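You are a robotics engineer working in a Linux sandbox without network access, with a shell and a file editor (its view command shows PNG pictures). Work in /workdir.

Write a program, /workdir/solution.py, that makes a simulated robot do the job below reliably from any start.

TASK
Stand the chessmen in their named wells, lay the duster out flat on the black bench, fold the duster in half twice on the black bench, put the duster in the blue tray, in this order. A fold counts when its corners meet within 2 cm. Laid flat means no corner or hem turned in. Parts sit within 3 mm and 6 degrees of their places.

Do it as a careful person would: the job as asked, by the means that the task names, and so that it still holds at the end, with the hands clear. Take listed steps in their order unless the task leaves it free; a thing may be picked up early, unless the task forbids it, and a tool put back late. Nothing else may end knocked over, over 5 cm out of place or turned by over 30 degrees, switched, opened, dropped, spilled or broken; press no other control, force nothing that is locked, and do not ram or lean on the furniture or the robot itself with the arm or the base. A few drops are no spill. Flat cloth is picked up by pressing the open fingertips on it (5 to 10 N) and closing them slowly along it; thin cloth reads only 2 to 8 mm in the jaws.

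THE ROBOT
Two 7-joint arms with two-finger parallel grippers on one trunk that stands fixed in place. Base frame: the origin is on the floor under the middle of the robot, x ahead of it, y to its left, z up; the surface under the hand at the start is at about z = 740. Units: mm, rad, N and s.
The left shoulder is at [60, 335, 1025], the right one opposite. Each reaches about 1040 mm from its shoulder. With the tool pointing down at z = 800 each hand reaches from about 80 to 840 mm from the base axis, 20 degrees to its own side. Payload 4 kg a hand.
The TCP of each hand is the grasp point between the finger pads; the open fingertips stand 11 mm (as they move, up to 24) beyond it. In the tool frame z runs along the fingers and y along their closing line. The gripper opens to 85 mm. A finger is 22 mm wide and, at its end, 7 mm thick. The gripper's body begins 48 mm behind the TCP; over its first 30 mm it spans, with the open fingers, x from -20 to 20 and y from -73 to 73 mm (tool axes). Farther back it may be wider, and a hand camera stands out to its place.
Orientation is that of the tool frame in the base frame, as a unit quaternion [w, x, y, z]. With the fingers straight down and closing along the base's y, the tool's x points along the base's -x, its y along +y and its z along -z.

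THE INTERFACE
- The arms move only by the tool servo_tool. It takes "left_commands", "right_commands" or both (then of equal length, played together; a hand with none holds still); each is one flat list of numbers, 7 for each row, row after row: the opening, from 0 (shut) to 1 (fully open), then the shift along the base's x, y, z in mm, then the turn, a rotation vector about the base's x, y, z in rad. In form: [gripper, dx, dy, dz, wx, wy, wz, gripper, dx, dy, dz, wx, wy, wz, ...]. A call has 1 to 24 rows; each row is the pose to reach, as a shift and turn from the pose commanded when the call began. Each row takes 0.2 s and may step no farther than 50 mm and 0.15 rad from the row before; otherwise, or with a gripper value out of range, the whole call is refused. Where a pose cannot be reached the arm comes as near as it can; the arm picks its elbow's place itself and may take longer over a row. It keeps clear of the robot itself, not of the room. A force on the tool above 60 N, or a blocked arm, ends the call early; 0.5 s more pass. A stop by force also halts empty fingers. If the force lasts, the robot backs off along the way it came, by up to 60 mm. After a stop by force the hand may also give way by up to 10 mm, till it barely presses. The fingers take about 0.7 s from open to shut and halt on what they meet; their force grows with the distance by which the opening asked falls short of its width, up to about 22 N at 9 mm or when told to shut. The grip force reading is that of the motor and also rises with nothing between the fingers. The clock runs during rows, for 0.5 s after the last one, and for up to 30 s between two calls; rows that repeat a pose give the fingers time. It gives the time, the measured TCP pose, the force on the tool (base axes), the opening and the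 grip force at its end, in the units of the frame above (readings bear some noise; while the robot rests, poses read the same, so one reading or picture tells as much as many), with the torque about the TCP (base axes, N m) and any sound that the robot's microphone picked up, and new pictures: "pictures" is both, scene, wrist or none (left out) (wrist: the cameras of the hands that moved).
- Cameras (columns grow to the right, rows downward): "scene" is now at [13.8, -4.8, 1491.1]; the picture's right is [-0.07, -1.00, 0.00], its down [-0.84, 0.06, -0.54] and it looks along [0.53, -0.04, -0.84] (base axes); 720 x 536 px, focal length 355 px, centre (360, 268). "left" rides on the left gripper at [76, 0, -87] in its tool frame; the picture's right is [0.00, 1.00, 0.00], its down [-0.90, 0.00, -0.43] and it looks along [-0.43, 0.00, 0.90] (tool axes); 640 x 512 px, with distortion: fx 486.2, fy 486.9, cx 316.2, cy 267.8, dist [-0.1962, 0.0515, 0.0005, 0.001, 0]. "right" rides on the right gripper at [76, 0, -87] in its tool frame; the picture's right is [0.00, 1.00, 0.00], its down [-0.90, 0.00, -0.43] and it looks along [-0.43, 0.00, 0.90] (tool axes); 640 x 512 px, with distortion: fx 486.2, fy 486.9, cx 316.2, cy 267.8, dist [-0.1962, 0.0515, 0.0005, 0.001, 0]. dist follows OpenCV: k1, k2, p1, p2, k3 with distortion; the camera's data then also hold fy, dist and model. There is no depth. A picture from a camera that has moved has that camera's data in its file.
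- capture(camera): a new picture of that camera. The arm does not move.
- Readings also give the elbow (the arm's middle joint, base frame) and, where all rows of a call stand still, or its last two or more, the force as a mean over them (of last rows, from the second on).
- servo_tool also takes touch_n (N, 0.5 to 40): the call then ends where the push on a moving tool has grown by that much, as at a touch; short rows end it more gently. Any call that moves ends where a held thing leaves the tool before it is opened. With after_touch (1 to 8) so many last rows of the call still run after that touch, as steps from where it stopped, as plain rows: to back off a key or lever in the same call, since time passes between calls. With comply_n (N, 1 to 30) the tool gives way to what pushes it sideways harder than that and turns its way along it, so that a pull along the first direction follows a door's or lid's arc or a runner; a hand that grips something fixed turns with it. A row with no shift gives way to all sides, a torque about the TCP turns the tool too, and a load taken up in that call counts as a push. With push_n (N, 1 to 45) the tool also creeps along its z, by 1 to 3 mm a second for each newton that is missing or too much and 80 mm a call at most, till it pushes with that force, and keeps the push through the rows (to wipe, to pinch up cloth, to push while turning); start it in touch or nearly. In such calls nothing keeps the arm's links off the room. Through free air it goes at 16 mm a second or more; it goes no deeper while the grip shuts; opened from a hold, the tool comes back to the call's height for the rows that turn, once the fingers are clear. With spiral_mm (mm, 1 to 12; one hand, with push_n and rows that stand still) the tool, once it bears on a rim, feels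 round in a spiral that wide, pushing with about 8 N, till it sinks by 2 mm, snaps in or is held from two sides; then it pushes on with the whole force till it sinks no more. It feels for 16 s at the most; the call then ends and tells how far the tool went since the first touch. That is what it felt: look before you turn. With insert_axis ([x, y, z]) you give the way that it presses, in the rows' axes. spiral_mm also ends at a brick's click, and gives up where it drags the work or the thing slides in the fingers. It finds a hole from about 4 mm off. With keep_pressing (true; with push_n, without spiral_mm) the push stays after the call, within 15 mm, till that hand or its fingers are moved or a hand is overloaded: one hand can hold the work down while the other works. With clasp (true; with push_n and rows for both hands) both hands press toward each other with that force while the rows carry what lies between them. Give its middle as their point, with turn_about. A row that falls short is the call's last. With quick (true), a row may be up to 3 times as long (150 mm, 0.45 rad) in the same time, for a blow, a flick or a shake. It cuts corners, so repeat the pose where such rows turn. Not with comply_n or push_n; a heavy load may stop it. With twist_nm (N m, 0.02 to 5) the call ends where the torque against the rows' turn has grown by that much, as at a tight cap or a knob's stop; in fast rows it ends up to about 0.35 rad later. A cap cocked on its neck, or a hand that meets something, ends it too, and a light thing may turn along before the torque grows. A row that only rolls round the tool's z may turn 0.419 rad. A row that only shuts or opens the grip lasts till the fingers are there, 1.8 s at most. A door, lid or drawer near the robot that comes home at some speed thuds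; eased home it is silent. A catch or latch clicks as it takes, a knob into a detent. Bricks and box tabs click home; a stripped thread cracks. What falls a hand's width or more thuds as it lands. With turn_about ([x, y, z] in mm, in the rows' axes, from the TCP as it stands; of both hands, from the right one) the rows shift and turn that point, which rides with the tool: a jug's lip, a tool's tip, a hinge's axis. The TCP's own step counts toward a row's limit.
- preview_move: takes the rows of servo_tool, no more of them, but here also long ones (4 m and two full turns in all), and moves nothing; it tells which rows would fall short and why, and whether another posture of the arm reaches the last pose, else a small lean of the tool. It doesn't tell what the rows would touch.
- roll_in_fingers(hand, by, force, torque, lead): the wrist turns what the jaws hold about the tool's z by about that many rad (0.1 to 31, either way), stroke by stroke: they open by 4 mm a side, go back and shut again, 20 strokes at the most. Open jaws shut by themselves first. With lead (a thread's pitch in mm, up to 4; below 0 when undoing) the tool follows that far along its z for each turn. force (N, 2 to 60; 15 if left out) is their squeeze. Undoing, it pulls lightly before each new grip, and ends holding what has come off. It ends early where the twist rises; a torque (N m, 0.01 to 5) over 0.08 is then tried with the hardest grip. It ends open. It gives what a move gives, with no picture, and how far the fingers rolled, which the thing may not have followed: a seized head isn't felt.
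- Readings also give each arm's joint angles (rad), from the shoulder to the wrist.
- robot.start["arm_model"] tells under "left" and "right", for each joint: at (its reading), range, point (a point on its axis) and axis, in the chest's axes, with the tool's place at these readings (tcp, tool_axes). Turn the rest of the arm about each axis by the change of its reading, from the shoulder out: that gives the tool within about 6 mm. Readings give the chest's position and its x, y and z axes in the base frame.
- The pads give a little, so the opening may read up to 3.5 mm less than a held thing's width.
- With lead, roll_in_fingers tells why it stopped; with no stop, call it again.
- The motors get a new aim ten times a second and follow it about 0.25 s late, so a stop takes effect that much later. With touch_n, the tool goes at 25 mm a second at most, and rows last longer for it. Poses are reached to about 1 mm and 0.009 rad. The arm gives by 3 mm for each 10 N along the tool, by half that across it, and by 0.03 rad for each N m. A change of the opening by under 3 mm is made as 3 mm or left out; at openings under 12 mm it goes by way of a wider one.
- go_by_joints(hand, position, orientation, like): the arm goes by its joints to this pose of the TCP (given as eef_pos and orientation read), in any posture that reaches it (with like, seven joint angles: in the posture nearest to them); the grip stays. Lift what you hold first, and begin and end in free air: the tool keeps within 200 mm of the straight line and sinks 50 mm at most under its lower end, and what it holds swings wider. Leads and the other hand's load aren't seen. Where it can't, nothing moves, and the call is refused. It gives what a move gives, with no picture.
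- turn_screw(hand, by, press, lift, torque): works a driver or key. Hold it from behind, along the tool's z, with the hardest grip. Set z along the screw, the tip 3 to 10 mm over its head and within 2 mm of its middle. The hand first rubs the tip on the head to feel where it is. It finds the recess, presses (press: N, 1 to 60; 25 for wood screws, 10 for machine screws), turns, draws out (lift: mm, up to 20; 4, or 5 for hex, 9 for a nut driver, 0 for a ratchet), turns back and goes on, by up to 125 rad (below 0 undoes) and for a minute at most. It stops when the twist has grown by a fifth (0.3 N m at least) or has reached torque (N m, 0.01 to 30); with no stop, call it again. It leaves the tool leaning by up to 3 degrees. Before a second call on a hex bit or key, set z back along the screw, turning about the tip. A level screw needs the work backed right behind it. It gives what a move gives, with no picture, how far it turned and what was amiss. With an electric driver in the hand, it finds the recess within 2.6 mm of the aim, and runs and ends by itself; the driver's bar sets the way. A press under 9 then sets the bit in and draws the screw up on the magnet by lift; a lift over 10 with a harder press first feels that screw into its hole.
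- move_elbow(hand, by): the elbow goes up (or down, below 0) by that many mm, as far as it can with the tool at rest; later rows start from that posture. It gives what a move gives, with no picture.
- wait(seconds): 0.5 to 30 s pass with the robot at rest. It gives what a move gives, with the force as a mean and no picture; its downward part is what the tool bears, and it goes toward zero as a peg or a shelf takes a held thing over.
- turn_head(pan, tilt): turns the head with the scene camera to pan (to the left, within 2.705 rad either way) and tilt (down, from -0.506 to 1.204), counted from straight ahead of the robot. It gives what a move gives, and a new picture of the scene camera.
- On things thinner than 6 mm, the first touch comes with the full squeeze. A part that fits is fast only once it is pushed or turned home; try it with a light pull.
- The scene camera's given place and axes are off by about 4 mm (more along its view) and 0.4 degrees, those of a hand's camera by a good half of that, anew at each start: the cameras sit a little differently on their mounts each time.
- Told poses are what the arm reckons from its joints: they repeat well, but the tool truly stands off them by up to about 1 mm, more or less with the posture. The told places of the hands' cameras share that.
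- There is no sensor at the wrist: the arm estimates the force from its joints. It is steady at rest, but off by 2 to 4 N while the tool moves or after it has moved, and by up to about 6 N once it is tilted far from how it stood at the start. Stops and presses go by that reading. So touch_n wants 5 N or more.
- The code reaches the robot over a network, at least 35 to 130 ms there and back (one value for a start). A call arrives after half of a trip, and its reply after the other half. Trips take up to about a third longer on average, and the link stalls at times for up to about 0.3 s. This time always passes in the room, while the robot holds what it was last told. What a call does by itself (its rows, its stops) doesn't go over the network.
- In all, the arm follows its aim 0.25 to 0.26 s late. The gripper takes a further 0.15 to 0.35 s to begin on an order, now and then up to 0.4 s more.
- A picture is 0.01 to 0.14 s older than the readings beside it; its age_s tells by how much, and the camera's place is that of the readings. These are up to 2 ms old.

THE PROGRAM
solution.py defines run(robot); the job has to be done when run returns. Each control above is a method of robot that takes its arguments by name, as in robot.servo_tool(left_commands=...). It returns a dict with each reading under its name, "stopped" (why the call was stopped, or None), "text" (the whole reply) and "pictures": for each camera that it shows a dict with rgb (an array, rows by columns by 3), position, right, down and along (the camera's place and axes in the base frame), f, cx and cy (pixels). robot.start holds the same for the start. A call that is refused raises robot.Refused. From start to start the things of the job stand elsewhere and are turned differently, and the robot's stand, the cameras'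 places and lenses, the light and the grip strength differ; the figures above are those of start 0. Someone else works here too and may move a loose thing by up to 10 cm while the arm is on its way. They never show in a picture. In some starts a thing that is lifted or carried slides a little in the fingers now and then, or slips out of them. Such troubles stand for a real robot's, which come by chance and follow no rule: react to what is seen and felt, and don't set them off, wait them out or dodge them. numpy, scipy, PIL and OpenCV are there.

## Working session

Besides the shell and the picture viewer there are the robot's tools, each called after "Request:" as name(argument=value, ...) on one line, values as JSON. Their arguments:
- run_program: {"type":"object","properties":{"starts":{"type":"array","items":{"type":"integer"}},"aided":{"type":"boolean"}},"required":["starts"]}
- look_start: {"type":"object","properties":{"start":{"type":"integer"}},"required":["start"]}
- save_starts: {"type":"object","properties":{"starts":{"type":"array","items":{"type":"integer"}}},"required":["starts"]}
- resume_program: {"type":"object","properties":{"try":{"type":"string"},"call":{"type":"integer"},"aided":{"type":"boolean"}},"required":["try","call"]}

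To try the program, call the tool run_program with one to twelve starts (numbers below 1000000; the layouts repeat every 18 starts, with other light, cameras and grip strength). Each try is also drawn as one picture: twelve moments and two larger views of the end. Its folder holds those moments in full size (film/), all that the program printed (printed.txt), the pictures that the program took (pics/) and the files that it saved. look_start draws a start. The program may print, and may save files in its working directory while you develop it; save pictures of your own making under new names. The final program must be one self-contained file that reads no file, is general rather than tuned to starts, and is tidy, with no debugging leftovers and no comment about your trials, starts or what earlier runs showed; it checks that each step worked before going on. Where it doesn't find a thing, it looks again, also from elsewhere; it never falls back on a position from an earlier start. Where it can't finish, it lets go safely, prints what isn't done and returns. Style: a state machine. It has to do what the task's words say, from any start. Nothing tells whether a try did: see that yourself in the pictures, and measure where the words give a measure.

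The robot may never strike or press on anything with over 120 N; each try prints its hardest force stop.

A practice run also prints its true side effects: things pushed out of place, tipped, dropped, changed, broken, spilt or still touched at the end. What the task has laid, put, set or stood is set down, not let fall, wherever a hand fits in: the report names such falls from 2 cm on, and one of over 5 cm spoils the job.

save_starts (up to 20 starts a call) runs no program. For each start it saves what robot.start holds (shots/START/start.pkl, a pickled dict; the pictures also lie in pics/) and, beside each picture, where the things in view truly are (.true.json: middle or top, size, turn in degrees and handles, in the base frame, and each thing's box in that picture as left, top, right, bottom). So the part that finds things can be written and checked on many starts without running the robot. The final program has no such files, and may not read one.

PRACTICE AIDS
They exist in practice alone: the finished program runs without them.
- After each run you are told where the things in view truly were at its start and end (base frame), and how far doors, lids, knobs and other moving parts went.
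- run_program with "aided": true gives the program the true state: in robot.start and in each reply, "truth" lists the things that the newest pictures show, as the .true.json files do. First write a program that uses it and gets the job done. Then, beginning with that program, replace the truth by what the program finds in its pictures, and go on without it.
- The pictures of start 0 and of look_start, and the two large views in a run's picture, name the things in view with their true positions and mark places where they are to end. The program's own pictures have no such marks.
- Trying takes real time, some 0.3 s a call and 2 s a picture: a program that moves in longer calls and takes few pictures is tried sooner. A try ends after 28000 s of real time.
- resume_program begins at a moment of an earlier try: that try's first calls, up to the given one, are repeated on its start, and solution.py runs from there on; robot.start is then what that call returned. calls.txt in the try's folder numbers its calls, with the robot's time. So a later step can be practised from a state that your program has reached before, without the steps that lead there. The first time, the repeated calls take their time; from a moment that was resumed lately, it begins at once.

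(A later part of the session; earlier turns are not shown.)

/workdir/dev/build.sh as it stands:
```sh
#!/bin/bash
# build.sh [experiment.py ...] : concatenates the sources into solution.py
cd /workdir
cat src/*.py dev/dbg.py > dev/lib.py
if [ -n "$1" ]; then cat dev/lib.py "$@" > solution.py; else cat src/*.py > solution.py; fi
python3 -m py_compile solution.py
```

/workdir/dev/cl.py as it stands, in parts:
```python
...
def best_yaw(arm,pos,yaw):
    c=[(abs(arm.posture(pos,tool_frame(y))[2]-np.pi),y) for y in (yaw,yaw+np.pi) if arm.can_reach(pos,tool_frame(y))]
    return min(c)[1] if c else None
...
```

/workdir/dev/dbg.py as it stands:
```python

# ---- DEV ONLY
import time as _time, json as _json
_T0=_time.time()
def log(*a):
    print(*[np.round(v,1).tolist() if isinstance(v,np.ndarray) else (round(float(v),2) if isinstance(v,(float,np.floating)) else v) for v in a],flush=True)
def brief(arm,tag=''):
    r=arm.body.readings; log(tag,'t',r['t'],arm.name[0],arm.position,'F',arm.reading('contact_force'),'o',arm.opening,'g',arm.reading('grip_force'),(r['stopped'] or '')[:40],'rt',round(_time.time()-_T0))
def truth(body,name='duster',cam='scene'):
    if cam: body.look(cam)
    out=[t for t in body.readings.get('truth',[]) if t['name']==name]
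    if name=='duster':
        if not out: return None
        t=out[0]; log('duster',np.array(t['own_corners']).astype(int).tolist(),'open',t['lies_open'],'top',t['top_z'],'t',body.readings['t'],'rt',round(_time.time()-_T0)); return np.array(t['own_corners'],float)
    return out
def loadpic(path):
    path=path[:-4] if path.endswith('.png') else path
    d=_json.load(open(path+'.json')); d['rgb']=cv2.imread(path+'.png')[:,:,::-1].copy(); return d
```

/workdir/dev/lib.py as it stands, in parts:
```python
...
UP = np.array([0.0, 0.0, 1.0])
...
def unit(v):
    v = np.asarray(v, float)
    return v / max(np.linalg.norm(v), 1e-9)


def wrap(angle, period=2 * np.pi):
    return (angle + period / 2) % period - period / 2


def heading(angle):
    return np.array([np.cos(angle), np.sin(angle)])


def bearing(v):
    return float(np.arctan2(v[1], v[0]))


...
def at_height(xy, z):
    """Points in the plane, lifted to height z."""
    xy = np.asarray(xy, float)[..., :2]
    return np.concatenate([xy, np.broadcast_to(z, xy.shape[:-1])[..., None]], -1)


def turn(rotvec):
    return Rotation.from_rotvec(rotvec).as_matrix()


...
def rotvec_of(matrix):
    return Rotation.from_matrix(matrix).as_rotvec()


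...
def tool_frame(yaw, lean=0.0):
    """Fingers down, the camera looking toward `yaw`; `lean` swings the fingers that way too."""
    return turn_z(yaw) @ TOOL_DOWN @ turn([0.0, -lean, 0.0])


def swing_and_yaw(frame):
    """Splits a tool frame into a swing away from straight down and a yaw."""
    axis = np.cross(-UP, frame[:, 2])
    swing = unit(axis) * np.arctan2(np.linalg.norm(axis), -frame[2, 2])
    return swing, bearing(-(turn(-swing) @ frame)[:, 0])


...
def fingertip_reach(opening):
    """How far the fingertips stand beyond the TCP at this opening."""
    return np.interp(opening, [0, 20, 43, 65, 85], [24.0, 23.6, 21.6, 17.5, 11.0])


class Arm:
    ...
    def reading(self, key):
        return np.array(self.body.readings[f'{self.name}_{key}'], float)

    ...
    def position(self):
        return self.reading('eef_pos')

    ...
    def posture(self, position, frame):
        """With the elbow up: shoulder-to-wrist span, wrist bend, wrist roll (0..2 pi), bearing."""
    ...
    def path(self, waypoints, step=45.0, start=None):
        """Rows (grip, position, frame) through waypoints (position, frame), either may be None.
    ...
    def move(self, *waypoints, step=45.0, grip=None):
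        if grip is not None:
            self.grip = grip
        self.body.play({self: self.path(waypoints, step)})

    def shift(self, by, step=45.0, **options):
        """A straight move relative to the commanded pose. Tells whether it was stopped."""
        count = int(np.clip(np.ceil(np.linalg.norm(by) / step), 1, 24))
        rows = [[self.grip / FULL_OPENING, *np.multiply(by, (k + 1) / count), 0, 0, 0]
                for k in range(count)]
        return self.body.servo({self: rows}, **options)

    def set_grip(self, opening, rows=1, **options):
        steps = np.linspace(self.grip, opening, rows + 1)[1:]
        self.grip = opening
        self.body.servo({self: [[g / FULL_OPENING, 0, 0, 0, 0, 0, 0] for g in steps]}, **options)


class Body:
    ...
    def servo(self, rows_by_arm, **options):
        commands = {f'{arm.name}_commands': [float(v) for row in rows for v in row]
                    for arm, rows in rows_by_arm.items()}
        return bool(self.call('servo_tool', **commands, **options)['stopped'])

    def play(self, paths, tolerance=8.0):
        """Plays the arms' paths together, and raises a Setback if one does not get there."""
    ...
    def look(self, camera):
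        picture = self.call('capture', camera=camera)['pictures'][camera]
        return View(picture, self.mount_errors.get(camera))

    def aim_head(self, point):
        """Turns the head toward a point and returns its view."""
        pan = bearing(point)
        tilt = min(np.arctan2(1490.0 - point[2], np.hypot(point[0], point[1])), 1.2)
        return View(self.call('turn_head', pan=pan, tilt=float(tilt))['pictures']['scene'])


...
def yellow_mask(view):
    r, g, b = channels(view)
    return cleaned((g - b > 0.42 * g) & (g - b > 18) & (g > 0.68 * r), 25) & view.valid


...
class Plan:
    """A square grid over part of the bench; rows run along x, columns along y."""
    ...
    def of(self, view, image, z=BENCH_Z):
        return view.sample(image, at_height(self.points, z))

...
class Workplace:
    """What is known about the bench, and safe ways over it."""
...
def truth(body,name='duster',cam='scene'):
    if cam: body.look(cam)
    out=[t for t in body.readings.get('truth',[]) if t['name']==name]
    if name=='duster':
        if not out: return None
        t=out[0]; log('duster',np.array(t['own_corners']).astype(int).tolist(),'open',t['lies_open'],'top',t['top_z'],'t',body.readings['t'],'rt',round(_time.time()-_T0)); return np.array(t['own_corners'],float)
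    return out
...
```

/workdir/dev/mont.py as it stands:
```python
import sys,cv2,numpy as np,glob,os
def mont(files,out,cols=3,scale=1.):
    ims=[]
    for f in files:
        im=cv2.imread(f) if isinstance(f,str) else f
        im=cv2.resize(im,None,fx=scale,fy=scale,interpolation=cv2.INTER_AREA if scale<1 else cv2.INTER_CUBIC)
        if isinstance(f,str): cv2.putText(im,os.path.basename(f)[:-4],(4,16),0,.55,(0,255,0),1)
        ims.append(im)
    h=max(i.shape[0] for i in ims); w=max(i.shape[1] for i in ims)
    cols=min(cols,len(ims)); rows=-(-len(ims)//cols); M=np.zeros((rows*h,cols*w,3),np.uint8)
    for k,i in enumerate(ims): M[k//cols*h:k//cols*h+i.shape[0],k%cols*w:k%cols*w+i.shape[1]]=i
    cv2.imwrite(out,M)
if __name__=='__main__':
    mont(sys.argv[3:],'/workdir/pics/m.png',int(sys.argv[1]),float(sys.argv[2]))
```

Request:
run_program(starts=[2,4,6,9,14,15], aided=true)

```text
start 2: the program crashed; ended at 19 s after 7 calls; force stops 0; side effects: none; picture: runs/011_start2/film.png
truly, at the start (base frame, mm): cream show stand middle [536.0, 348.0, 752.0], turned -153.0 degrees; red bishop middle [384.0, 375.0, 771.0], turned -88.0 degrees; red queen middle [285.0, 439.0, 779.0], turned -148.0 degrees; red king middle [308.0, 561.0, 786.0], turned -20.0 degrees; red bishop middle [270.0, 332.0, 771.0], turned 26.0 degrees; red rook middle [381.0, 543.0, 766.0], turned 86.0 degrees; red knight middle [494.0, 529.0, 769.0], turned -169.0 degrees; red knight middle [326.0, 343.0, 769.0], turned 58.0 degrees; red rook middle [386.0, 286.0, 766.0], turned -3.0 degrees; duster middle [566.0, 137.0, 760.0], its own corners [[603.0, 106.0, 741.0], [564.0, 43.0, 741.0], [525.0, 126.0, 773.0], [602.0, 208.0, 741.0]], 22% lying open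; tray top [440.0, -280.0, 744.0], turned -90.0 degrees; leaflet middle [841.0, 344.0, 873.0], turned -87.0 degrees; blue tray middle [440.0, -280.0, 751.0], turned -90.0 degrees
truly, at the end (base frame, mm): cream show stand middle [536.0, 348.0, 752.0], turned -153.0 degrees; red bishop middle [384.0, 375.0, 771.0], turned -88.0 degrees; red queen middle [285.0, 439.0, 779.0], turned -148.0 degrees; red king middle [308.0, 561.0, 786.0], turned -20.0 degrees; red bishop middle [270.0, 332.0, 771.0], turned 26.0 degrees; red rook middle [381.0, 543.0, 766.0], turned 86.0 degrees; red knight middle [494.0, 529.0, 769.0], turned -169.0 degrees; red knight middle [326.0, 343.0, 769.0], turned 58.0 degrees; red rook middle [386.0, 286.0, 766.0], turned -3.0 degrees; duster middle [566.0, 137.0, 760.0], its own corners [[603.0, 106.0, 741.0], [564.0, 43.0, 741.0], [525.0, 126.0, 773.0], [602.0, 208.0, 741.0]], 22% lying open; black bench top [610.0, 80.0, 740.0], turned -90.0 degrees; tray top [440.0, -280.0, 744.0], turned -90.0 degrees
duster [[603, 106, 741], [564, 43, 741], [525, 126, 773], [602, 208, 741]] open 0.22 top 798.0 t 12.6 rt 8
Traceback (most recent call last):
  File "solution.py", line 1290, in run
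    mask=scan(b,c); C=truth(b,cam='right')
  File "solution.py", line 1260, in scan
    f=tool_frame(yaw,-0.12); arm.move((eye-f@CAMERA_IN_TOOL,f),grip=85)
                             ~~~~~~~~^^^^^^^^^^^^^^^^^^^^^^^^^^^^^^^^^^
  File "solution.py", line 165, in move
    self.body.play({self: self.path(waypoints, step)})
    ~~~~~~~~~~~~~~^^^^^^^^^^^^^^^^^^^^^^^^^^^^^^^^^^^^
  File "solution.py", line 221, in play
    raise Setback(f'the {arm.name} hand did not arrive: {why}')
<run_path>.Setback: the right hand did not arrive: out of reach

start 4: the program ran to its end; ended at 65 s after 37 calls; force stops 0; side effects: none; picture: runs/011_start4/film.png
truly, at the start (base frame, mm): cream show stand middle [535.0, 202.0, 752.0], turned -177.0 degrees; red bishop middle [250.0, 284.0, 771.0], turned 117.0 degrees; red queen middle [307.0, 286.0, 779.0], turned 48.0 degrees; red king middle [329.0, 574.0, 786.0], turned 127.0 degrees; red bishop middle [506.0, 364.0, 771.0], turned -146.0 degrees; red rook middle [487.0, 435.0, 766.0], turned -99.0 degrees; red knight middle [276.0, 189.0, 769.0], turned 129.0 degrees; red knight middle [354.0, 371.0, 769.0], turned 151.0 degrees; red rook middle [406.0, 438.0, 766.0], turned -169.0 degrees; duster middle [468.0, 36.0, 764.0], its own corners [[527.0, 19.0, 741.0], [520.0, -66.0, 741.0], [404.0, 53.0, 775.0], [442.0, 134.0, 773.0]], 20% lying open; black bench top [610.0, 30.0, 740.0], turned -90.0 degrees; tray top [440.0, -330.0, 744.0], turned -90.0 degrees; blue tray middle [440.0, -330.0, 751.0], turned -90.0 degrees
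truly, at the end (base frame, mm): cream show stand middle [535.0, 202.0, 752.0], turned -177.0 degrees; red bishop middle [250.0, 284.0, 771.0], turned 117.0 degrees; red queen middle [307.0, 286.0, 779.0], turned 48.0 degrees; red king middle [329.0, 574.0, 786.0], turned 127.0 degrees; red bishop middle [506.0, 364.0, 771.0], turned -146.0 degrees; red rook middle [487.0, 435.0, 766.0], turned -99.0 degrees; red knight middle [276.0, 189.0, 769.0], turned 129.0 degrees; red knight middle [354.0, 371.0, 769.0], turned 151.0 degrees; red rook middle [406.0, 438.0, 766.0], turned -169.0 degrees; duster middle [471.0, -16.0, 757.0], its own corners [[553.0, -1.0, 741.0], [548.0, -126.0, 741.0], [423.0, 13.0, 748.0], [401.0, 93.0, 741.0]], 34% lying open; black bench top [610.0, 30.0, 740.0], turned -90.0 degrees; tray top [440.0, -330.0, 744.0], turned -90.0 degrees
duster [[527, 19, 741], [520, -66, 741], [404, 53, 775], [442, 134, 773]] open 0.2 top 825.0 t 7.9 rt 6
duster [[527, 19, 741], [520, -66, 741], [404, 53, 775], [442, 134, 773]] open 0.2 top 825.0 t 17.1 rt 14
0 [527.0, 19.0, 741.0] 0.49 [-1.0, -0.3]
1 [520.0, -66.0, 741.0] 0.29 [-0.4, 0.9]
2 [404.0, 53.0, 775.0] 0.12 [1.0, 0.0]
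3 [442.0, 134.0, 773.0] 0.48 [-0.9, -0.4]
variant 1 corner 1 [510.1, -44.1] 5.14
 pressed t 25.1 r [510.8, -44.1, 766.2] F [-0.4, -0.1, 1.8] o 29.9 g 0.1  rt 21
 shut t 32.7 r [511.0, -43.7, 766.7] F [-1.7, -0.6, 6.2] o 0.0 g 6.5  rt 35
 wait t 33.8 r [511.0, -43.7, 766.7] F [-1.6, -0.5, 6.2] o 0.0 g 6.1  rt 37
 up t 34.9 r [510.5, -43.8, 788.7] F [-0.6, -0.2, -1.0] o 0.0 g 6.1 stopped in row 3 (right hand): the held  rt 39
duster [[526, 20, 741], [524, -68, 741], [436, 73, 786], [443, 134, 772]] open 0.21 top 808.0 t 46.6 rt 47
0 [526.0, 20.0, 741.0] 0.51 [-1.0, -0.2]
1 [524.0, -68.0, 741.0] 0.26 [-0.5, 0.9]
2 [436.0, 73.0, 786.0] 0.8 [0.8, -0.6]
3 [443.0, 134.0, 772.0] 0.42 [-0.9, -0.5]
variant 0 corner 1 [510.7, -43.4] 3.64
 pressed t 51.7 r [510.9, -43.6, 766.9] F [-1.7, -0.4, 3.0] o 40.1 g 0.9  rt 52
 shut t 54.3 r [511.3, -41.6, 768.0] F [-0.8, 1.1, 7.7] o 0.7 g 32.9  rt 59
 wait t 55.5 r [511.3, -41.6, 768.0] F [-0.9, 1.1, 7.7] o 0.7 g 32.5  rt 61
 up t 56.8 r [510.0, -43.9, 788.5] F [-0.4, -0.4, -0.3] o 0.7 g 32.8  rt 64

start 6: the program ran to its end; ended at 68 s after 36 calls; force stops 0; side effects: none; picture: runs/011_start6/film.png
truly, at the start (base frame, mm): cream show stand middle [560.0, 172.0, 752.0], turned 115.0 degrees; red bishop middle [257.0, 188.0, 771.0], turned 44.0 degrees; red queen middle [363.0, 167.0, 779.0], turned 93.0 degrees; red king middle [336.0, 313.0, 786.0], turned 35.0 degrees; red bishop middle [569.0, 348.0, 771.0], turned 135.0 degrees; red rook middle [309.0, 187.0, 766.0], turned -81.0 degrees; red knight middle [268.0, 401.0, 769.0], turned -132.0 degrees; red knight middle [338.0, 413.0, 769.0], turned 145.0 degrees; red rook middle [329.0, 238.0, 766.0], turned 69.0 degrees; duster middle [456.0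, -26.0, 761.0], its own corners [[508.0, -32.0, 745.0], [493.0, -114.0, 747.0], [409.0, -62.0, 741.0], [438.0, 87.0, 741.0]], 22% lying open; black bench top [610.0, -70.0, 740.0], turned -90.0 degrees; tray top [440.0, -430.0, 744.0], turned -90.0 degrees; leaflet middle [862.0, 139.0, 873.0], turned -95.0 degrees
truly, at the end (base frame, mm): cream show stand middle [560.0, 172.0, 752.0], turned 115.0 degrees; red bishop middle [257.0, 188.0, 771.0], turned 44.0 degrees; red queen middle [363.0, 167.0, 779.0], turned 93.0 degrees; red king middle [336.0, 313.0, 786.0], turned 35.0 degrees; red bishop middle [569.0, 348.0, 771.0], turned 135.0 degrees; red rook middle [309.0, 187.0, 766.0], turned -81.0 degrees; red knight middle [268.0, 401.0, 769.0], turned -132.0 degrees; red knight middle [338.0, 413.0, 769.0], turned 145.0 degrees; red rook middle [329.0, 238.0, 766.0], turned 69.0 degrees; duster middle [457.0, -17.0, 757.0], its own corners [[508.0, -33.0, 742.0], [488.0, -110.0, 752.0], [408.0, -62.0, 741.0], [447.0, 104.0, 741.0]], 23% lying open; black bench top [610.0, -70.0, 740.0], turned -90.0 degrees; tray top [440.0, -430.0, 744.0], turned -90.0 degrees
duster [[508, -32, 745], [493, -114, 747], [409, -62, 741], [438, 87, 741]] open 0.22 top 802.0 t 12.9 rt 14
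duster [[508, -32, 745], [493, -114, 747], [409, -62, 741], [438, 87, 741]] open 0.22 top 802.0 t 21.8 rt 21
0 [508.0, -32.0, 745.0] 0.55 [-0.7, -0.7]
1 [493.0, -114.0, 747.0] 0.17 [0.3, 1.0]
2 [409.0, -62.0, 741.0] 0.32 [0.4, 0.9]
3 [438.0, 87.0, 741.0] 0.28 [-0.6, -0.8]
variant 0 corner 3 [421.6, 64.3] 2.51
 pressed t 26.8 r [422.9, 65.0, 764.6] F [0.4, -1.8, 3.1] o 40.3 g 0.5  rt 26
 shut t 34.6 r [423.7, 64.9, 766.3] F [0.3, -2.0, 6.9] o 6.4 g 6.1  rt 45
 wait t 35.7 r [423.7, 64.9, 766.3] F [0.4, -2.0, 6.9] o 6.4 g 6.2  rt 51
 up t 36.9 r [422.3, 64.4, 787.0] F [-0.8, -1.4, -0.4] o 0.0 g 26.0 stopped in row 3 (right hand): the held  rt 56
duster [[508, -32, 742], [488, -110, 752], [408, -62, 741], [441, 100, 741]] open 0.24 top 798.0 t 43.4 rt 62
0 [508.0, -32.0, 742.0] 0.63 [-0.9, -0.4]
1 [488.0, -110.0, 752.0] 0.25 [0.5, 0.8]
2 [408.0, -62.0, 741.0] 0.33 [0.2, 1.0]
3 [441.0, 100.0, 741.0] 0.29 [-0.5, -0.8]
variant 1 corner 3 [427.9, 79.9] -2.15
 pressed t 49.4 r [428.2, 80.1, 765.5] F [-1.6, -0.7, 0.8] o 29.6 g 0.0  rt 66
 shut t 56.8 r [427.3, 82.5, 765.7] F [-3.3, 0.0, 7.0] o 0.0 g 7.4  rt 77
 wait t 58.0 r [427.3, 82.5, 765.7] F [-3.3, 0.1, 6.9] o 0.0 g 7.7  rt 79
 up t 59.1 r [428.0, 80.0, 785.6] F [-0.9, -0.4, -1.4] o 0.0 g 8.3  rt 81

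start 9: the program crashed; ended at 20 s after 9 calls; force stops 0; side effects: none; picture: runs/011_start9/film.png
truly, at the start (base frame, mm): cream show stand middle [606.0, 384.0, 752.0], turned 102.0 degrees; red bishop middle [561.0, 210.0, 771.0], turned 140.0 degrees; red queen middle [504.0, 190.0, 779.0], turned -166.0 degrees; red king middle [443.0, 491.0, 786.0], turned -154.0 degrees; red bishop middle [480.0, 419.0, 771.0], turned -158.0 degrees; red rook middle [338.0, 318.0, 766.0], turned 92.0 degrees; red knight middle [382.0, 205.0, 769.0], turned 85.0 degrees; red knight middle [294.0, 192.0, 769.0], turned 20.0 degrees; red rook middle [323.0, 542.0, 766.0], turned 6.0 degrees; duster middle [589.0, 49.0, 760.0], its own corners [[657.0, 11.0, 741.0], [589.0, -54.0, 741.0], [529.0, 66.0, 741.0], [620.0, 142.0, 741.0]], 22% lying open; black bench top [660.0, 30.0, 740.0], turned -90.0 degrees; tray top [490.0, -330.0, 744.0], turned -90.0 degrees; blue tray middle [490.0, -330.0, 751.0], turned -90.0 degrees; leaflet middle [886.0, 236.0, 873.0], turned -82.0 degrees
truly, at the end (base frame, mm): cream show stand middle [606.0, 384.0, 752.0], turned 102.0 degrees; red bishop middle [561.0, 210.0, 771.0], turned 140.0 degrees; red queen middle [504.0, 190.0, 779.0], turned -166.0 degrees; red king middle [443.0, 491.0, 786.0], turned -154.0 degrees; red bishop middle [480.0, 419.0, 771.0], turned -158.0 degrees; red rook middle [338.0, 318.0, 766.0], turned 92.0 degrees; red knight middle [382.0, 205.0, 769.0], turned 85.0 degrees; red knight middle [294.0, 192.0, 769.0], turned 20.0 degrees; red rook middle [323.0, 542.0, 766.0], turned 6.0 degrees; duster middle [589.0, 49.0, 760.0], its own corners [[657.0, 11.0, 741.0],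 [589.0, -54.0, 741.0], [529.0, 66.0, 741.0], [620.0, 142.0, 741.0]], 22% lying open; black bench top [660.0, 30.0, 740.0], turned -90.0 degrees; tray top [490.0, -330.0, 744.0], turned -90.0 degrees; leaflet middle [886.0, 236.0, 873.0], turned -82.0 degrees
duster [[657, 11, 741], [589, -54, 741], [529, 66, 741], [620, 142, 741]] open 0.22 top 802.0 t 12.4 rt 8
Traceback (most recent call last):
  File "solution.py", line 1290, in run
    mask=scan(b,c); C=truth(b,cam='right')
  File "solution.py", line 1260, in scan
    f=tool_frame(yaw,-0.12); arm.move((eye-f@CAMERA_IN_TOOL,f),grip=85)
                             ~~~~~~~~^^^^^^^^^^^^^^^^^^^^^^^^^^^^^^^^^^
  File "solution.py", line 165, in move
    self.body.play({self: self.path(waypoints, step)})
    ~~~~~~~~~~~~~~^^^^^^^^^^^^^^^^^^^^^^^^^^^^^^^^^^^^
  File "solution.py", line 221, in play
    raise Setback(f'the {arm.name} hand did not arrive: {why}')
<run_path>.Setback: the right hand did not arrive: out of reach

start 14: the program ran to its end; ended at 95 s after 50 calls; force stops 0; side effects: none; picture: runs/011_start14/film.png
truly, at the start (base frame, mm): cream show stand middle [528.0, 270.0, 752.0], turned -31.0 degrees; red bishop middle [300.0, 388.0, 771.0], turned 55.0 degrees; red queen middle [305.0, 319.0, 779.0], turned -173.0 degrees; red king middle [559.0, 412.0, 786.0], turned -13.0 degrees; red bishop middle [287.0, 447.0, 771.0], turned 32.0 degrees; red rook middle [441.0, 477.0, 766.0], turned -168.0 degrees; red knight middle [285.0, 503.0, 769.0], turned 13.0 degrees; red knight middle [344.0, 243.0, 769.0], turned -154.0 degrees; red rook middle [248.0, 255.0, 766.0], turned 75.0 degrees; duster middle [458.0, 90.0, 760.0], its own corners [[526.0, 83.0, 742.0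], [517.0, -7.0, 741.0], [399.0, 114.0, 742.0], [497.0, 204.0, 741.0]], 27% lying open; black bench top [610.0, 30.0, 740.0], turned -90.0 degrees; tray top [440.0, -330.0, 744.0], turned -90.0 degrees; blue tray middle [440.0, -330.0, 751.0], turned -90.0 degrees; leaflet middle [811.0, 221.0, 873.0], turned -94.0 degrees
truly, at the end (base frame, mm): cream show stand middle [528.0, 270.0, 752.0], turned -31.0 degrees; red bishop middle [300.0, 388.0, 771.0], turned 55.0 degrees; red queen middle [305.0, 319.0, 779.0], turned -173.0 degrees; red king middle [559.0, 412.0, 786.0], turned -13.0 degrees; red bishop middle [287.0, 447.0, 771.0], turned 32.0 degrees; red rook middle [441.0, 477.0, 766.0], turned -168.0 degrees; red knight middle [285.0, 503.0, 769.0], turned 13.0 degrees; red knight middle [344.0, 243.0, 769.0], turned -154.0 degrees; red rook middle [248.0, 255.0, 766.0], turned 75.0 degrees; duster middle [415.0, -65.0, 753.0], its own corners [[482.0, -17.0, 741.0], [549.0, -111.0, 746.0], [428.0, -4.0, 741.0], [310.0, -28.0, 741.0]], 29% lying open; black bench top [610.0, 30.0, 740.0], turned -90.0 degrees; tray top [440.0, -330.0, 744.0], turned -90.0 degrees; blue tray middle [440.0, -330.0, 751.0], turned -90.0 degrees
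duster [[526, 83, 742], [517, -7, 741], [399, 114, 742], [497, 204, 741]] open 0.27 top 799.0 t 13.2 rt 8
duster [[526, 83, 742], [517, -7, 741], [399, 114, 742], [497, 204, 741]] open 0.27 top 799.0 t 23.3 rt 15
0 [526.0, 83.0, 742.0] 0.39 [-0.9, -0.3]
1 [517.0, -7.0, 741.0] 0.26 [-0.3, 1.0]
2 [399.0, 114.0, 742.0] 0.93 [-1.0, 0.0]
3 [497.0, 204.0, 741.0] 0.3 [-0.1, -1.0]
variant 1 corner 1 [509.9, 15.9] 5.01
 pressed t 31.1 r [510.2, 16.3, 767.2] F [-0.6, 0.5, 4.0] o 29.9 g 0.4  rt 21
 shut t 38.5 r [512.1, 17.4, 767.8] F [-0.1, -0.7, 7.1] o 0.0 g 5.8  rt 40
 wait t 39.8 r [512.1, 17.4, 767.8] F [-0.2, -0.6, 7.0] o 0.0 g 5.5  rt 42
 up t 40.9 r [510.1, 16.1, 787.4] F [-1.3, 1.0, -2.0] o 0.0 g 3.6 stopped in row 3 (right hand): the held  rt 44
duster [[544, 77, 742], [514, -3, 741], [399, 110, 741], [497, 204, 741]] open 0.29 top 797.0 t 52.2 rt 52
0 [544.0, 77.0, 742.0] 0.17 [-1.0, 0.2]
1 [514.0, -3.0, 741.0] 0.47 [-0.1, 1.0]
2 [399.0, 110.0, 741.0] 0.91 [-0.8, 0.6]
3 [497.0, 204.0, 741.0] 0.32 [-0.1, -1.0]
variant 0 corner 3 [493.2, 176.3] 3.0
 pressed t 57.7 r [492.5, 177.1, 765.1] F [-0.6, 0.6, 1.3] o 40.0 g 0.0  rt 57
 shut t 61.7 r [494.2, 178.0, 766.7] F [0.2, -1.3, 7.0] o 2.3 g 31.8  rt 63
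 wait t 63.0 r [494.2, 178.0, 766.7] F [-0.1, -1.3, 6.7] o 2.3 g 31.4  rt 65
 up t 65.0 r [492.0, 176.9, 786.5] F [0.9, -0.8, -0.5] o 2.3 g 32.1  rt 70
hang t 68.9 r [620.0, -59.3, 1179.5] F [-0.7, -1.3, -1.8] o 2.3 g 32.2  rt 80
duster [[555, -54, 904], [593, -92, 832], [634, -12, 1005], [628, -49, 1147]] open 0.13 top 1178.0 t 68.9 rt 81
shaken t 70.5 r [620.1, -59.7, 1220.9] F [-0.2, -1.4, -2.2] o 2.3 g 31.9  rt 83
duster [[559, -27, 946], [574, -70, 874], [641, -14, 1050], [628, -49, 1188]] open 0.13 top 1220.0 t 70.5 rt 84
duster [[482, -17, 741], [549, -111, 746], [428, -4, 741], [310, -28, 741]] open 0.29 top 783.0 t 86.5 rt 110

start 15: the program ran to its end; ended at 82 s after 49 calls; force stops 0; side effects: none; picture: runs/011_start15/film.png
truly, at the start (base frame, mm): cream show stand middle [574.0, 271.0, 752.0], turned -87.0 degrees; red bishop middle [369.0, 524.0, 771.0], turned -88.0 degrees; red queen middle [305.0, 349.0, 779.0], turned 147.0 degrees; red king middle [453.0, 462.0, 786.0], turned 39.0 degrees; red bishop middle [309.0, 194.0, 771.0], turned -119.0 degrees; red rook middle [440.0, 306.0, 766.0], turned -166.0 degrees; red knight middle [438.0, 382.0, 769.0], turned -5.0 degrees; red knight middle [446.0, 206.0, 769.0], turned -101.0 degrees; red rook middle [348.0, 268.0, 766.0], turned 54.0 degrees; duster middle [510.0, 66.0, 760.0], its own corners [[582.0, 54.0, 746.0], [533.0, -3.0, 741.0], [444.0, 96.0, 762.0], [503.0, 189.0, 751.0]], 22% lying open; black bench top [660.0, 30.0, 740.0], turned -90.0 degrees; tray top [490.0, -330.0, 744.0], turned -90.0 degrees; blue tray middle [490.0, -330.0, 751.0], turned -90.0 degrees
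truly, at the end (base frame, mm): cream show stand middle [574.0, 271.0, 752.0], turned -87.0 degrees; red bishop middle [369.0, 524.0, 771.0], turned -88.0 degrees; red queen middle [305.0, 349.0, 779.0], turned 147.0 degrees; red king middle [453.0, 462.0, 786.0], turned 39.0 degrees; red bishop middle [309.0, 194.0, 771.0], turned -119.0 degrees; red rook middle [440.0, 306.0, 766.0], turned -166.0 degrees; red knight middle [438.0, 382.0, 769.0], turned -5.0 degrees; red knight middle [446.0, 206.0, 769.0], turned -101.0 degrees; red rook middle [348.0, 268.0, 766.0], turned 54.0 degrees; duster middle [422.0, -82.0, 750.0], its own corners [[343.0, -75.0, 750.0], [477.0, -141.0, 758.0], [562.0, -49.0, 744.0], [532.0, -49.0, 742.0]], 31% lying open; black bench top [660.0, 30.0, 740.0], turned -90.0 degrees; tray top [490.0, -330.0, 744.0], turned -90.0 degrees; blue tray middle [490.0, -330.0, 751.0], turned -90.0 degrees
duster [[582, 54, 746], [533, -3, 741], [444, 96, 762], [503, 189, 751]] open 0.22 top 814.0 t 13.0 rt 8
duster [[582, 54, 746], [533, -3, 741], [444, 96, 762], [503, 189, 751]] open 0.22 top 814.0 t 22.2 rt 14
0 [582.0, 54.0, 746.0] 0.19 [-1.0, 0.3]
1 [533.0, -3.0, 741.0] 0.78 [0.6, 0.8]
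2 [444.0, 96.0, 762.0] 0.13 [1.0, -0.1]
3 [503.0, 189.0, 751.0] 0.26 [0.2, -1.0]
variant 0 corner 0 [555.1, 61.7] 4.43
 pressed t 28.8 r [554.7, 61.4, 765.2] F [-0.1, -0.8, 2.0] o 39.6 g 0.1  rt 20
 shut t 32.3 r [555.1, 62.8, 765.9] F [-1.1, -0.5, 7.9] o 14.0 g 20.1  rt 28
 wait t 33.5 r [555.1, 62.8, 765.9] F [-1.1, -0.6, 7.9] o 14.0 g 19.9  rt 30
 up t 34.8 r [554.8, 61.1, 787.7] F [-0.7, -1.4, 0.5] o 14.0 g 19.5  rt 33
hang t 38.9 r [620.0, -61.3, 1180.4] F [-0.8, 0.3, 0.7] o 14.0 g 19.2  rt 42
duster [[629, -73, 1154], [663, -52, 1000], [572, -73, 850], [686, -7, 948]] open 0.15 top 1174.0 t 38.9 rt 43
shaken t 40.2 r [620.4, -60.2, 1220.5] F [-1.2, -0.7, 2.1] o 14.0 g 19.5  rt 46
duster [[629, -72, 1194], [658, -48, 1041], [564, -63, 891], [669, 0, 987]] open 0.14 top 1215.0 t 40.2 rt 46
duster [[338, -77, 750], [473, -134, 752], [559, -64, 745], [530, -64, 742]] open 0.3 top 774.0 t 54.9 rt 70
duster [[338, -77, 750], [473, -134, 752], [559, -64, 745], [530, -64, 742]] open 0.3 top 774.0 t 63.9 rt 76
0 [338.0, -77.0, 750.0] 0.95 [1.0, 0.0]
1 [473.0, -134.0, 752.0] 0.52 [-0.8, 0.5]
2 [559.0, -64.0, 745.0] 0.3 [-1.0, 0.2]
3 [530.0, -64.0, 742.0] 0.85 [-0.7, 0.7]
variant 1 corner 2 [535.7, -58.4] 2.91
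 pressed t 68.3 r [534.8, -58.1, 765.7] F [-0.5, -1.3, 1.7] o 30.4 g 0.0  rt 80
 shut t 72.7 r [535.8, -58.6, 765.6] F [-1.4, -2.1, 7.4] o 0.0 g 17.3  rt 87
 wait t 73.9 r [535.8, -58.6, 765.6] F [-1.4, -2.1, 7.3] o 0.0 g 18.2  rt 89
 up t 75.2 r [534.7, -58.9, 786.9] F [-2.4, -1.2, 0.9] o 0.0 g 17.5  rt 91
```

```bash
cd /workdir && for s in 4 6 14 15; do grep -n capture runs/011_start$s/calls.txt | tr '\n' ' '; echo; done; sed -n 1,25p runs/011_start6/calls.txt | cut -c1-150; ls runs/011_start{4,6,14,15}/pics/*right.png | tr '\n' ' '
```

```text
4:4 8.0 s capture 7:7 14.9 s capture 9:9 17.1 s capture 10:10 17.3 s capture 18:18 34.9 s capture 22:22 43.8 s capture 24:24 46.7 s capture 25:25 46.9 s capture 32:32 56.8 s capture 35:35 62.4 s capture 37:37 64.5 s capture 
5:5 13.0 s capture 8:8 19.7 s capture 10:10 21.9 s capture 11:11 22.0 s capture 18:18 36.9 s capture 21:21 40.5 s capture 23:23 43.5 s capture 24:24 43.7 s capture 31:31 59.2 s capture 34:34 65.9 s capture 36:36 68.3 s capture 
5:5 13.3 s capture 8:8 20.4 s capture 10:10 23.5 s capture 11:11 23.8 s capture 18:18 41.1 s capture 22:22 50.0 s capture 24:24 52.4 s capture 25:25 52.7 s capture 32:32 65.1 s capture 35:35 69.1 s capture 37:37 70.6 s capture 45:45 86.7 s capture 48:48 92.9 s capture 50:50 95.3 s capture 
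5:5 13.1 s capture 8:8 20.1 s capture 10:10 22.3 s capture 11:11 22.4 s capture 18:18 34.9 s capture 21:21 38.9 s capture 23:23 40.3 s capture 31:31 55.0 s capture 34:34 61.8 s capture 36:36 64.0 s capture 37:37 64.2 s capture 44:44 75.3 s capture 47:47 79.7 s capture 49:49 81.9 s capture 
1 4.6 s servo_tool
2 8.0 s servo_tool
3 11.8 s servo_tool
4 12.9 s turn_head
5 13.0 s capture
6 18.3 s servo_tool
7 19.6 s servo_tool
8 19.7 s capture
9 21.8 s servo_tool
10 21.9 s capture
11 22.0 s capture
12 23.9 s servo_tool
13 26.1 s servo_tool
14 26.8 s servo_tool
15 34.6 s servo_tool
16 35.7 s servo_tool
17 36.9 s servo_tool
18 36.9 s capture
19 38.3 s servo_tool
20 40.5 s servo_tool
21 40.5 s capture
22 43.4 s servo_tool
23 43.5 s capture
24 43.7 s capture
25 47.3 s servo_tool
runs/011_start14/pics/000_right.png runs/011_start14/pics/010_right.png runs/011_start14/pics/012_right.png runs/011_start14/pics/013_right.png runs/011_start14/pics/022_right.png runs/011_start14/pics/027_right.png runs/011_start14/pics/029_right.png runs/011_start14/pics/030_right.png runs/011_start14/pics/039_right.png runs/011_start14/pics/059_right.png runs/011_start14/pics/061_right.png runs/011_start15/pics/000_right.png runs/011_start15/pics/010_right.png runs/011_start15/pics/012_right.png runs/011_start15/pics/013_right.png runs/011_start15/pics/022_right.png runs/011_start15/pics/042_right.png runs/011_start15/pics/044_right.png runs/011_start15/pics/045_right.png runs/011_start15/pics/054_right.png runs/011_start15/pics/058_right.png runs/011_start15/pics/060_right.png runs/011_start4/pics/000_right.png runs/011_start4/pics/009_right.png runs/011_start4/pics/011_right.png runs/011_start4/pics/012_right.png runs/011_start4/pics/022_right.png runs/011_start4/pics/027_right.png runs/011_start4/pics/029_right.png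 runs/011_start4/pics/031_right.png runs/011_start4/pics/040_right.png runs/011_start4/pics/044_right.png runs/011_start4/pics/046_right.png runs/011_start6/pics/000_right.png runs/011_start6/pics/010_right.png runs/011_start6/pics/012_right.png runs/011_start6/pics/013_right.png runs/011_start6/pics/022_right.png runs/011_start6/pics/026_right.png runs/011_start6/pics/028_right.png runs/011_start6/pics/029_right.png runs/011_start6/pics/038_right.png runs/011_start6/pics/042_right.png runs/011_start6/pics/044_right.png 
```

```bash
cd /workdir && python3 dev/mont.py 4 0.6 runs/011_start4/pics/{022,040}_right.png runs/011_start6/pics/{022,038}_right.png runs/011_start14/pics/{022,039}_right.png runs/011_start15/pics/{022,054}_right.png runs/011_start14/pics/{010,059}_right.png runs/011_start15/pics/{010,042}_right.png
```

```text
(no output)
```

View /workdir/pics/m.png

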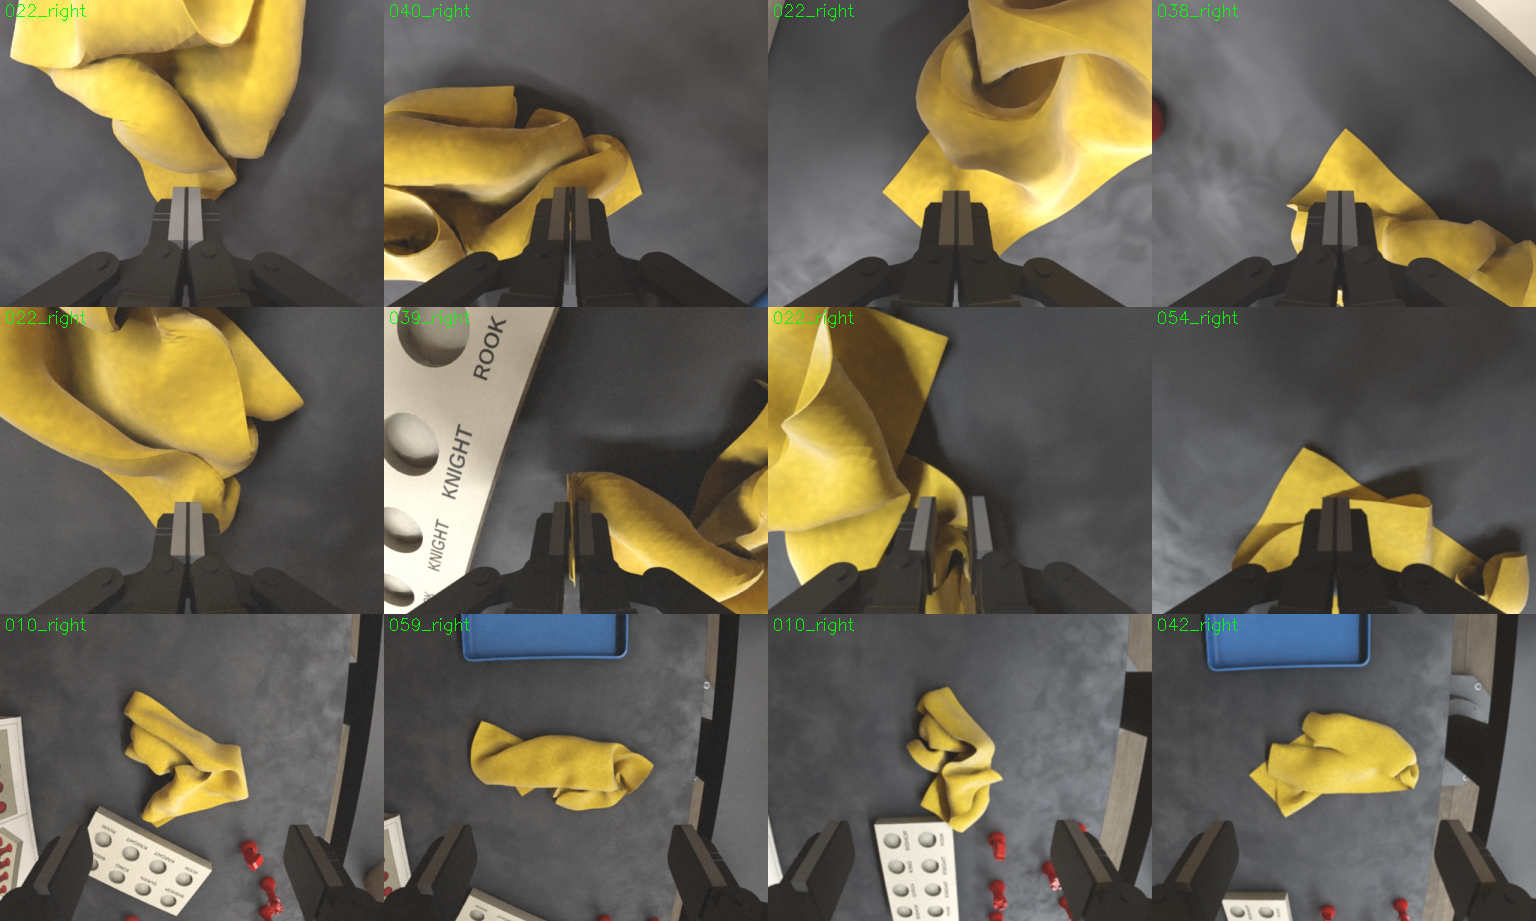

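```bash
cd /workdir && tail -12 runs/008_start7/calls.txt | tr '\n' ';'; cat > dev/e.py <<'E'
def trial(arm,xy,yaw,opening,force,steps,mode,tag):
    b=arm.body; f=tool_frame(best_yaw(arm,at_height(xy,765),yaw)); z=740+fingertip_reach(opening)
    arm.move((at_height(xy,z+60),f),grip=opening); arm.move((at_height(xy,z+6),f),step=25)
    out=[tag]; t0=b.readings['t']
    def st(n): out.append(f"{n}:z{arm.position[2]:.1f} F{arm.reading('contact_force')[2]:.1f} o{arm.opening:.1f} g{float(arm.reading('grip_force')):.0f} t{b.readings['t']-t0:.1f}")
    b.servo({arm:[[opening/85,0,0,0,0,0,0]]*10},push_n=force); st('press')
    if mode=='push':
        b.servo({arm:[[g/85,0,0,0,0,0,0] for g in steps]},push_n=force); st('shut')
    elif mode=='each':
        for g in steps: b.servo({arm:[[g/85,0,0,0,0,0,0]]},push_n=force); st('s')
    else:
        b.servo({arm:[[g/85,0,0,0,0,0,0] for g in steps]}); st('shut')
    arm.grip=0
    arm.shift(30*UP,step=10); st('up'); b.look(arm.name)
    print(' | '.join(out),(b.readings['stopped'] or '')[:20],flush=True)
    arm.shift(-24*UP,step=12); arm.set_grip(50); arm.shift(50*UP)
def run(robot):
    job=Workplace(robot); b=job.body; L,R=b.arms
    C=truth(b); c=C[1][:2]; bis=heading(np.radians(125))
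    R.move((at_height(c,900),None))
    a=bearing(bis)+np.pi/2
    trial(R,c+36*bis,a,50,7,[40,30,20,0],'push','A')
    C=truth(b); c=C[1][:2]
    trial(R,c+36*bis,a,50,7,[0],'push','B')
    C=truth(b); c=C[1][:2]
    trial(R,c+36*bis,a,50,7,[44,38,32,26,20,14,0],'plain','C')
    C=truth(b); c=C[1][:2]
    trial(R,c+28*bis,a,36,9,[28,20,13,0],'each','D')
    C=truth(b)
E
dev/build.sh dev/cl.py dev/e.py
```

```text
26 64.9 s servo_tool;27 66.1 s servo_tool;28 66.9 s servo_tool;29 70.1 s servo_tool;30 71.8 s servo_tool;31 76.6 s servo_tool;32 78.4 s servo_tool;33 78.5 s capture;34 83.1 s servo_tool;35 84.7 s servo_tool;36 87.7 s servo_tool;37 87.8 s capture;
```

Request:
resume_program(try="008_start7", call=37, aided=true)

```text
start 7: the program ran to its end; ended at 161 s after 45 calls; force stops 0; side effects: none; picture: runs/012_start7/film.png
truly, at the start (base frame, mm): cream show stand middle [552.0, 364.0, 752.0], turned -156.0 degrees; red bishop middle [311.0, 402.0, 771.0], turned 77.0 degrees; red queen middle [526.0, 179.0, 779.0], turned 151.0 degrees; red king middle [375.0, 319.0, 786.0], turned 57.0 degrees; red bishop middle [324.0, 131.0, 771.0], turned 97.0 degrees; red rook middle [376.0, 421.0, 766.0], turned 127.0 degrees; red knight middle [421.0, 92.0, 769.0], turned 98.0 degrees; red knight middle [590.0, 197.0, 769.0], turned 94.0 degrees; red rook middle [385.0, 155.0, 766.0], turned 93.0 degrees; duster middle [537.0, -66.0, 763.0], its own corners [[577.0, -82.0, 747.0], [545.0, -154.0, 741.0], [491.0, -85.0, 741.0], [558.0, 34.0, 741.0]], 19% lying open; black bench top [660.0, -70.0, 740.0], turned -90.0 degrees; tray top [490.0, -430.0, 744.0], turned -90.0 degrees; leaflet middle [839.0, 207.0, 873.0], turned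 -76.0 degrees
truly, at the end (base frame, mm): cream show stand middle [552.0, 364.0, 752.0], turned -156.0 degrees; red bishop middle [311.0, 402.0, 771.0], turned 77.0 degrees; red queen middle [526.0, 179.0, 779.0], turned 151.0 degrees; red king middle [375.0, 319.0, 786.0], turned 57.0 degrees; red bishop middle [324.0, 131.0, 771.0], turned 97.0 degrees; red rook middle [376.0, 421.0, 766.0], turned 127.0 degrees; red knight middle [421.0, 92.0, 769.0], turned 98.0 degrees; red knight middle [590.0, 197.0, 769.0], turned 94.0 degrees; red rook middle [385.0, 155.0, 766.0], turned 93.0 degrees; duster middle [452.0, -165.0, 747.0], its own corners [[262.0, -195.0, 753.0], [477.0, -240.0, 741.0], [484.0, -55.0, 741.0], [464.0, -194.0, 741.0]], 44% lying open; black bench top [660.0, -70.0, 740.0], turned -90.0 degrees; tray top [490.0, -430.0, 744.0], turned -90.0 degrees; blue tray middle [490.0, -430.0, 751.0], turned -90.0 degrees
duster [[237, -133, 754], [478, -268, 741], [459, -9, 741], [441, -185, 741]] open 0.51 top 775.0 t 87.8 rt 146
A | press:z761.8 F6.7 o50.7 g1 t2.6 | shut:z765.6 F8.4 o4.1 g21 t6.2 | up:z792.4 F-0.5 o2.0 g20 t7.4 
duster [[236, -147, 752], [483, -251, 741], [461, -16, 741], [442, -188, 741]] open 0.52 top 772.0 t 105.4 rt 173
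B | press:z762.5 F8.2 o50.0 g2 t2.6 | shut:z765.8 F6.5 o2.7 g7 t8.3 | up:z792.7 F0.5 o2.7 g7 t9.5 
duster [[245, -175, 753], [480, -242, 741], [464, -32, 741], [451, -207, 741]] open 0.48 top 772.0 t 120.8 rt 201
C | press:z762.6 F7.7 o50.3 g2 t2.6 | shut:z765.9 F14.6 o6.1 g6 t11.6 | up:z790.0 F-0.2 o2.7 g20 t13.3 
duster [[253, -189, 754], [481, -240, 741], [472, -45, 741], [452, -186, 741]] open 0.46 top 777.0 t 139.9 rt 236
D | press:z764.7 F8.4 o36.4 g0 t2.6 | s:z765.4 F7.1 o27.2 g1 t4.6 | s:z765.9 F10.3 o18.4 g0 t6.4 | s:z766.1 F10.3 o9.9 g2 t7.6 | s:z766.2 F9.0 o2.7 g8 t13.2 | up:z793.2 F-0.2 o2.7 g7 t14.4 
duster [[262, -195, 753], [477, -240, 741], [484, -55, 741], [464, -194, 741]] open 0.44 top 784.0 t 160.7 rt 275
```

```bash
cd /workdir && cat > dev/cl.py <<'E'

# ---- cloth experiments
PLAN=Plan((150,-560),(950,480),1.0)
_LOG=open('log.txt','w')
def flog(*a):
    print(*[np.round(v,1).tolist() if isinstance(v,np.ndarray) else (round(float(v),2) if isinstance(v,(float,np.floating)) else v) for v in a],file=_LOG,flush=True)
def easy_frame(arm,pos,yaw):
    out=unit(np.asarray(pos)[:2]-arm.shoulder[:2])
    for a in np.radians(np.arange(0,80,3)):
        for sg in (1,-1):
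            f=turn(sg*a*np.cross(-UP,at_height(out,0)))@tool_frame(yaw)
            sp,bend,_,_=arm.posture(pos,f)
            if 270<sp<690 and .25<bend<1.9: return f
    return tool_frame(yaw)
def head_mask(b):
    v=b.aim_head((500,-80,740)); return PLAN.of(v,yellow_mask(v),742)>.5
def exposure(mask,c):
    d=PLAN.points-c[:2]; r=np.linalg.norm(d,axis=2); disc=r<30
    m=mask&disc
    return m.sum()/disc.sum(), (unit(d[m].mean(0)) if m.any() else np.array([1.,0]))
def best_yaw(arm,pos,yaw,then=0.):
    c=[]
    for y in (yaw,yaw+np.pi):
        r=arm.posture(pos,tool_frame(y))[2]-np.pi
        c.append((max(abs(r),abs(r+then)),y))
    return min(c)[1]
def pinch(b,spec,opening=36,force=7):
    """spec: {arm:(xy,yaw)}"""
    z=740+fingertip_reach(opening)
    for a in spec: a.grip=opening
    b.play({a:a.path([(at_height(xy,z+90),tool_frame(y))]) for a,(xy,y) in spec.items()})
    b.play({a:a.path([(at_height(xy,z+4),tool_frame(y))],25) for a,(xy,y) in spec.items()})
    b.servo({a:[[opening/85,0,0,0,0,0,0]]*8 for a in spec},push_n=force)
    out=[f"press {a.name[0]} z{a.position[2]:.1f} F{a.reading('contact_force')[2]:.1f}" for a in spec]; t0=b.readings['t']
    steps=list(np.arange(opening-9,14,-9))+[0]
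    b.servo({a:[[g/85,0,0,0,0,0,0] for g in steps] for a in spec},push_n=force)
    for a in spec: a.grip=0
    out+=[f"shut {a.name[0]} o{a.opening:.1f} g{float(a.reading('grip_force')):.0f} t{b.readings['t']-t0:.1f}" for a in spec]
    b.servo({a:[[0,0,0,k*8,0,0,0] for k in (1,2,3)] for a in spec})
    out+=[f"up {a.name[0]} o{a.opening:.1f} g{float(a.reading('grip_force')):.0f}" for a in spec]
    print(' | '.join(out),(b.readings['stopped'] or '')[:50],flush=True)
    return all(a.opening>0.4 for a in spec)
def shake(b,arms,d=(0,0,60),n=3):
    rows=[]
    for k in range(n): rows+=[[0,*d,0,0,0],[0,*(-np.array(d)),0,0,0]]
    rows+=[[0]*7]*3
    b.servo({a:rows for a in arms},quick=True)
def sync(b,ways,step=30):
    """ways: {arm:[(pos,frame)..]} played leg by leg with equal row counts"""
    arms=list(ways); paths={a:[] for a in arms}; cur={a:(a.position,a.frame) for a in arms}
    for k in range(len(ways[arms[0]])):
        n=1
        for a in arms:
            p,f=ways[a][k]; n=max(n,np.linalg.norm(p-cur[a][0])/step,np.linalg.norm(rotvec_of(f@cur[a][1].T))/.13)
        n=int(np.ceil(n))
        for a in arms:
            p,f=ways[a][k]; p0,f0=cur[a]; rv=rotvec_of(f@f0.T)
            paths[a]+=[(a.grip,p0+(p-p0)*t/n,turn(rv*t/n)@f0) for t in range(1,n+1)]; cur[a]=(np.array(p,float),f)
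    b.play(paths)
def release(b,arms,opening=40,up=120):
    for a in arms: a.grip=opening
    b.servo({a:[[opening/85,0,0,0,0,0,0]] for a in arms})
    sync(b,{a:[(a.position+up*UP,a.frame)] for a in arms})
def clear(b):
    sync(b,{a:[(np.array([400,a.side*380.,1000]),easy_frame(a,np.array([400,a.side*380.,1000]),swing_and_yaw(a.frame)[1]))] for a in b.arms},45)
def two_lay(b,A,bisA,B,bisB,yc,xend,inset=26,width=246):
    L,R=b.arms; spec={}; final={}
    for a,c,bis in ((L,A,bisA),(R,B,bisB)):
        th=wrap(-a.side*np.pi/4-bearing(bis)); xy=c[:2]+inset*bis
        y=best_yaw(a,at_height(xy,765),bearing(bis)+np.pi/2,th); spec[a]=(xy,y); final[a]=y+th
    ok=pinch(b,spec)
    if not ok: release(b,b.arms); return False
    def at(a,x,z,w=width):
        p=np.array([x,yc+a.side*w/2,z]); return p,easy_frame(a,p,final[a])
    sync(b,{a:[(a.position+100*UP,a.frame),at(a,520,1000,200),at(a,600,1110)] for a in b.arms}); truth(b)
    shake(b,b.arms,(50,0,0),2); truth(b)
    sync(b,{a:[at(a,740,1070),at(a,680,1020),at(a,470,830),at(a,xend+40,785),at(a,xend,770)] for a in b.arms},28)
    release(b,b.arms); clear(b); return True
E
cat > dev/e.py <<'E'
def run(robot):
    job=Workplace(robot); b=job.body; L,R=b.arms
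    m=head_mask(b); C=truth(b,cam=None)
    bis=[exposure(m,c)[1] for c in C]
    L.move((np.array([450,100,1000.]),None)); R.move((np.array([450,-250,950.]),None))
    two_lay(b,C[2],bis[2],C[1],bis[1],-130,370)
    m=head_mask(b); C=truth(b,cam=None)
E
dev/build.sh dev/cl.py dev/e.py; tail -3 runs/012_start7/calls.txt; python3 dev/mont.py 3 0.8 runs/012_start7/pics/*right.png runs/012_start7/pics/$(ls runs/012_start7/pics | grep scene.png | tail -1)
```

```text
80 159.7 s servo_tool
81 160.7 s servo_tool
82 160.8 s capture
```

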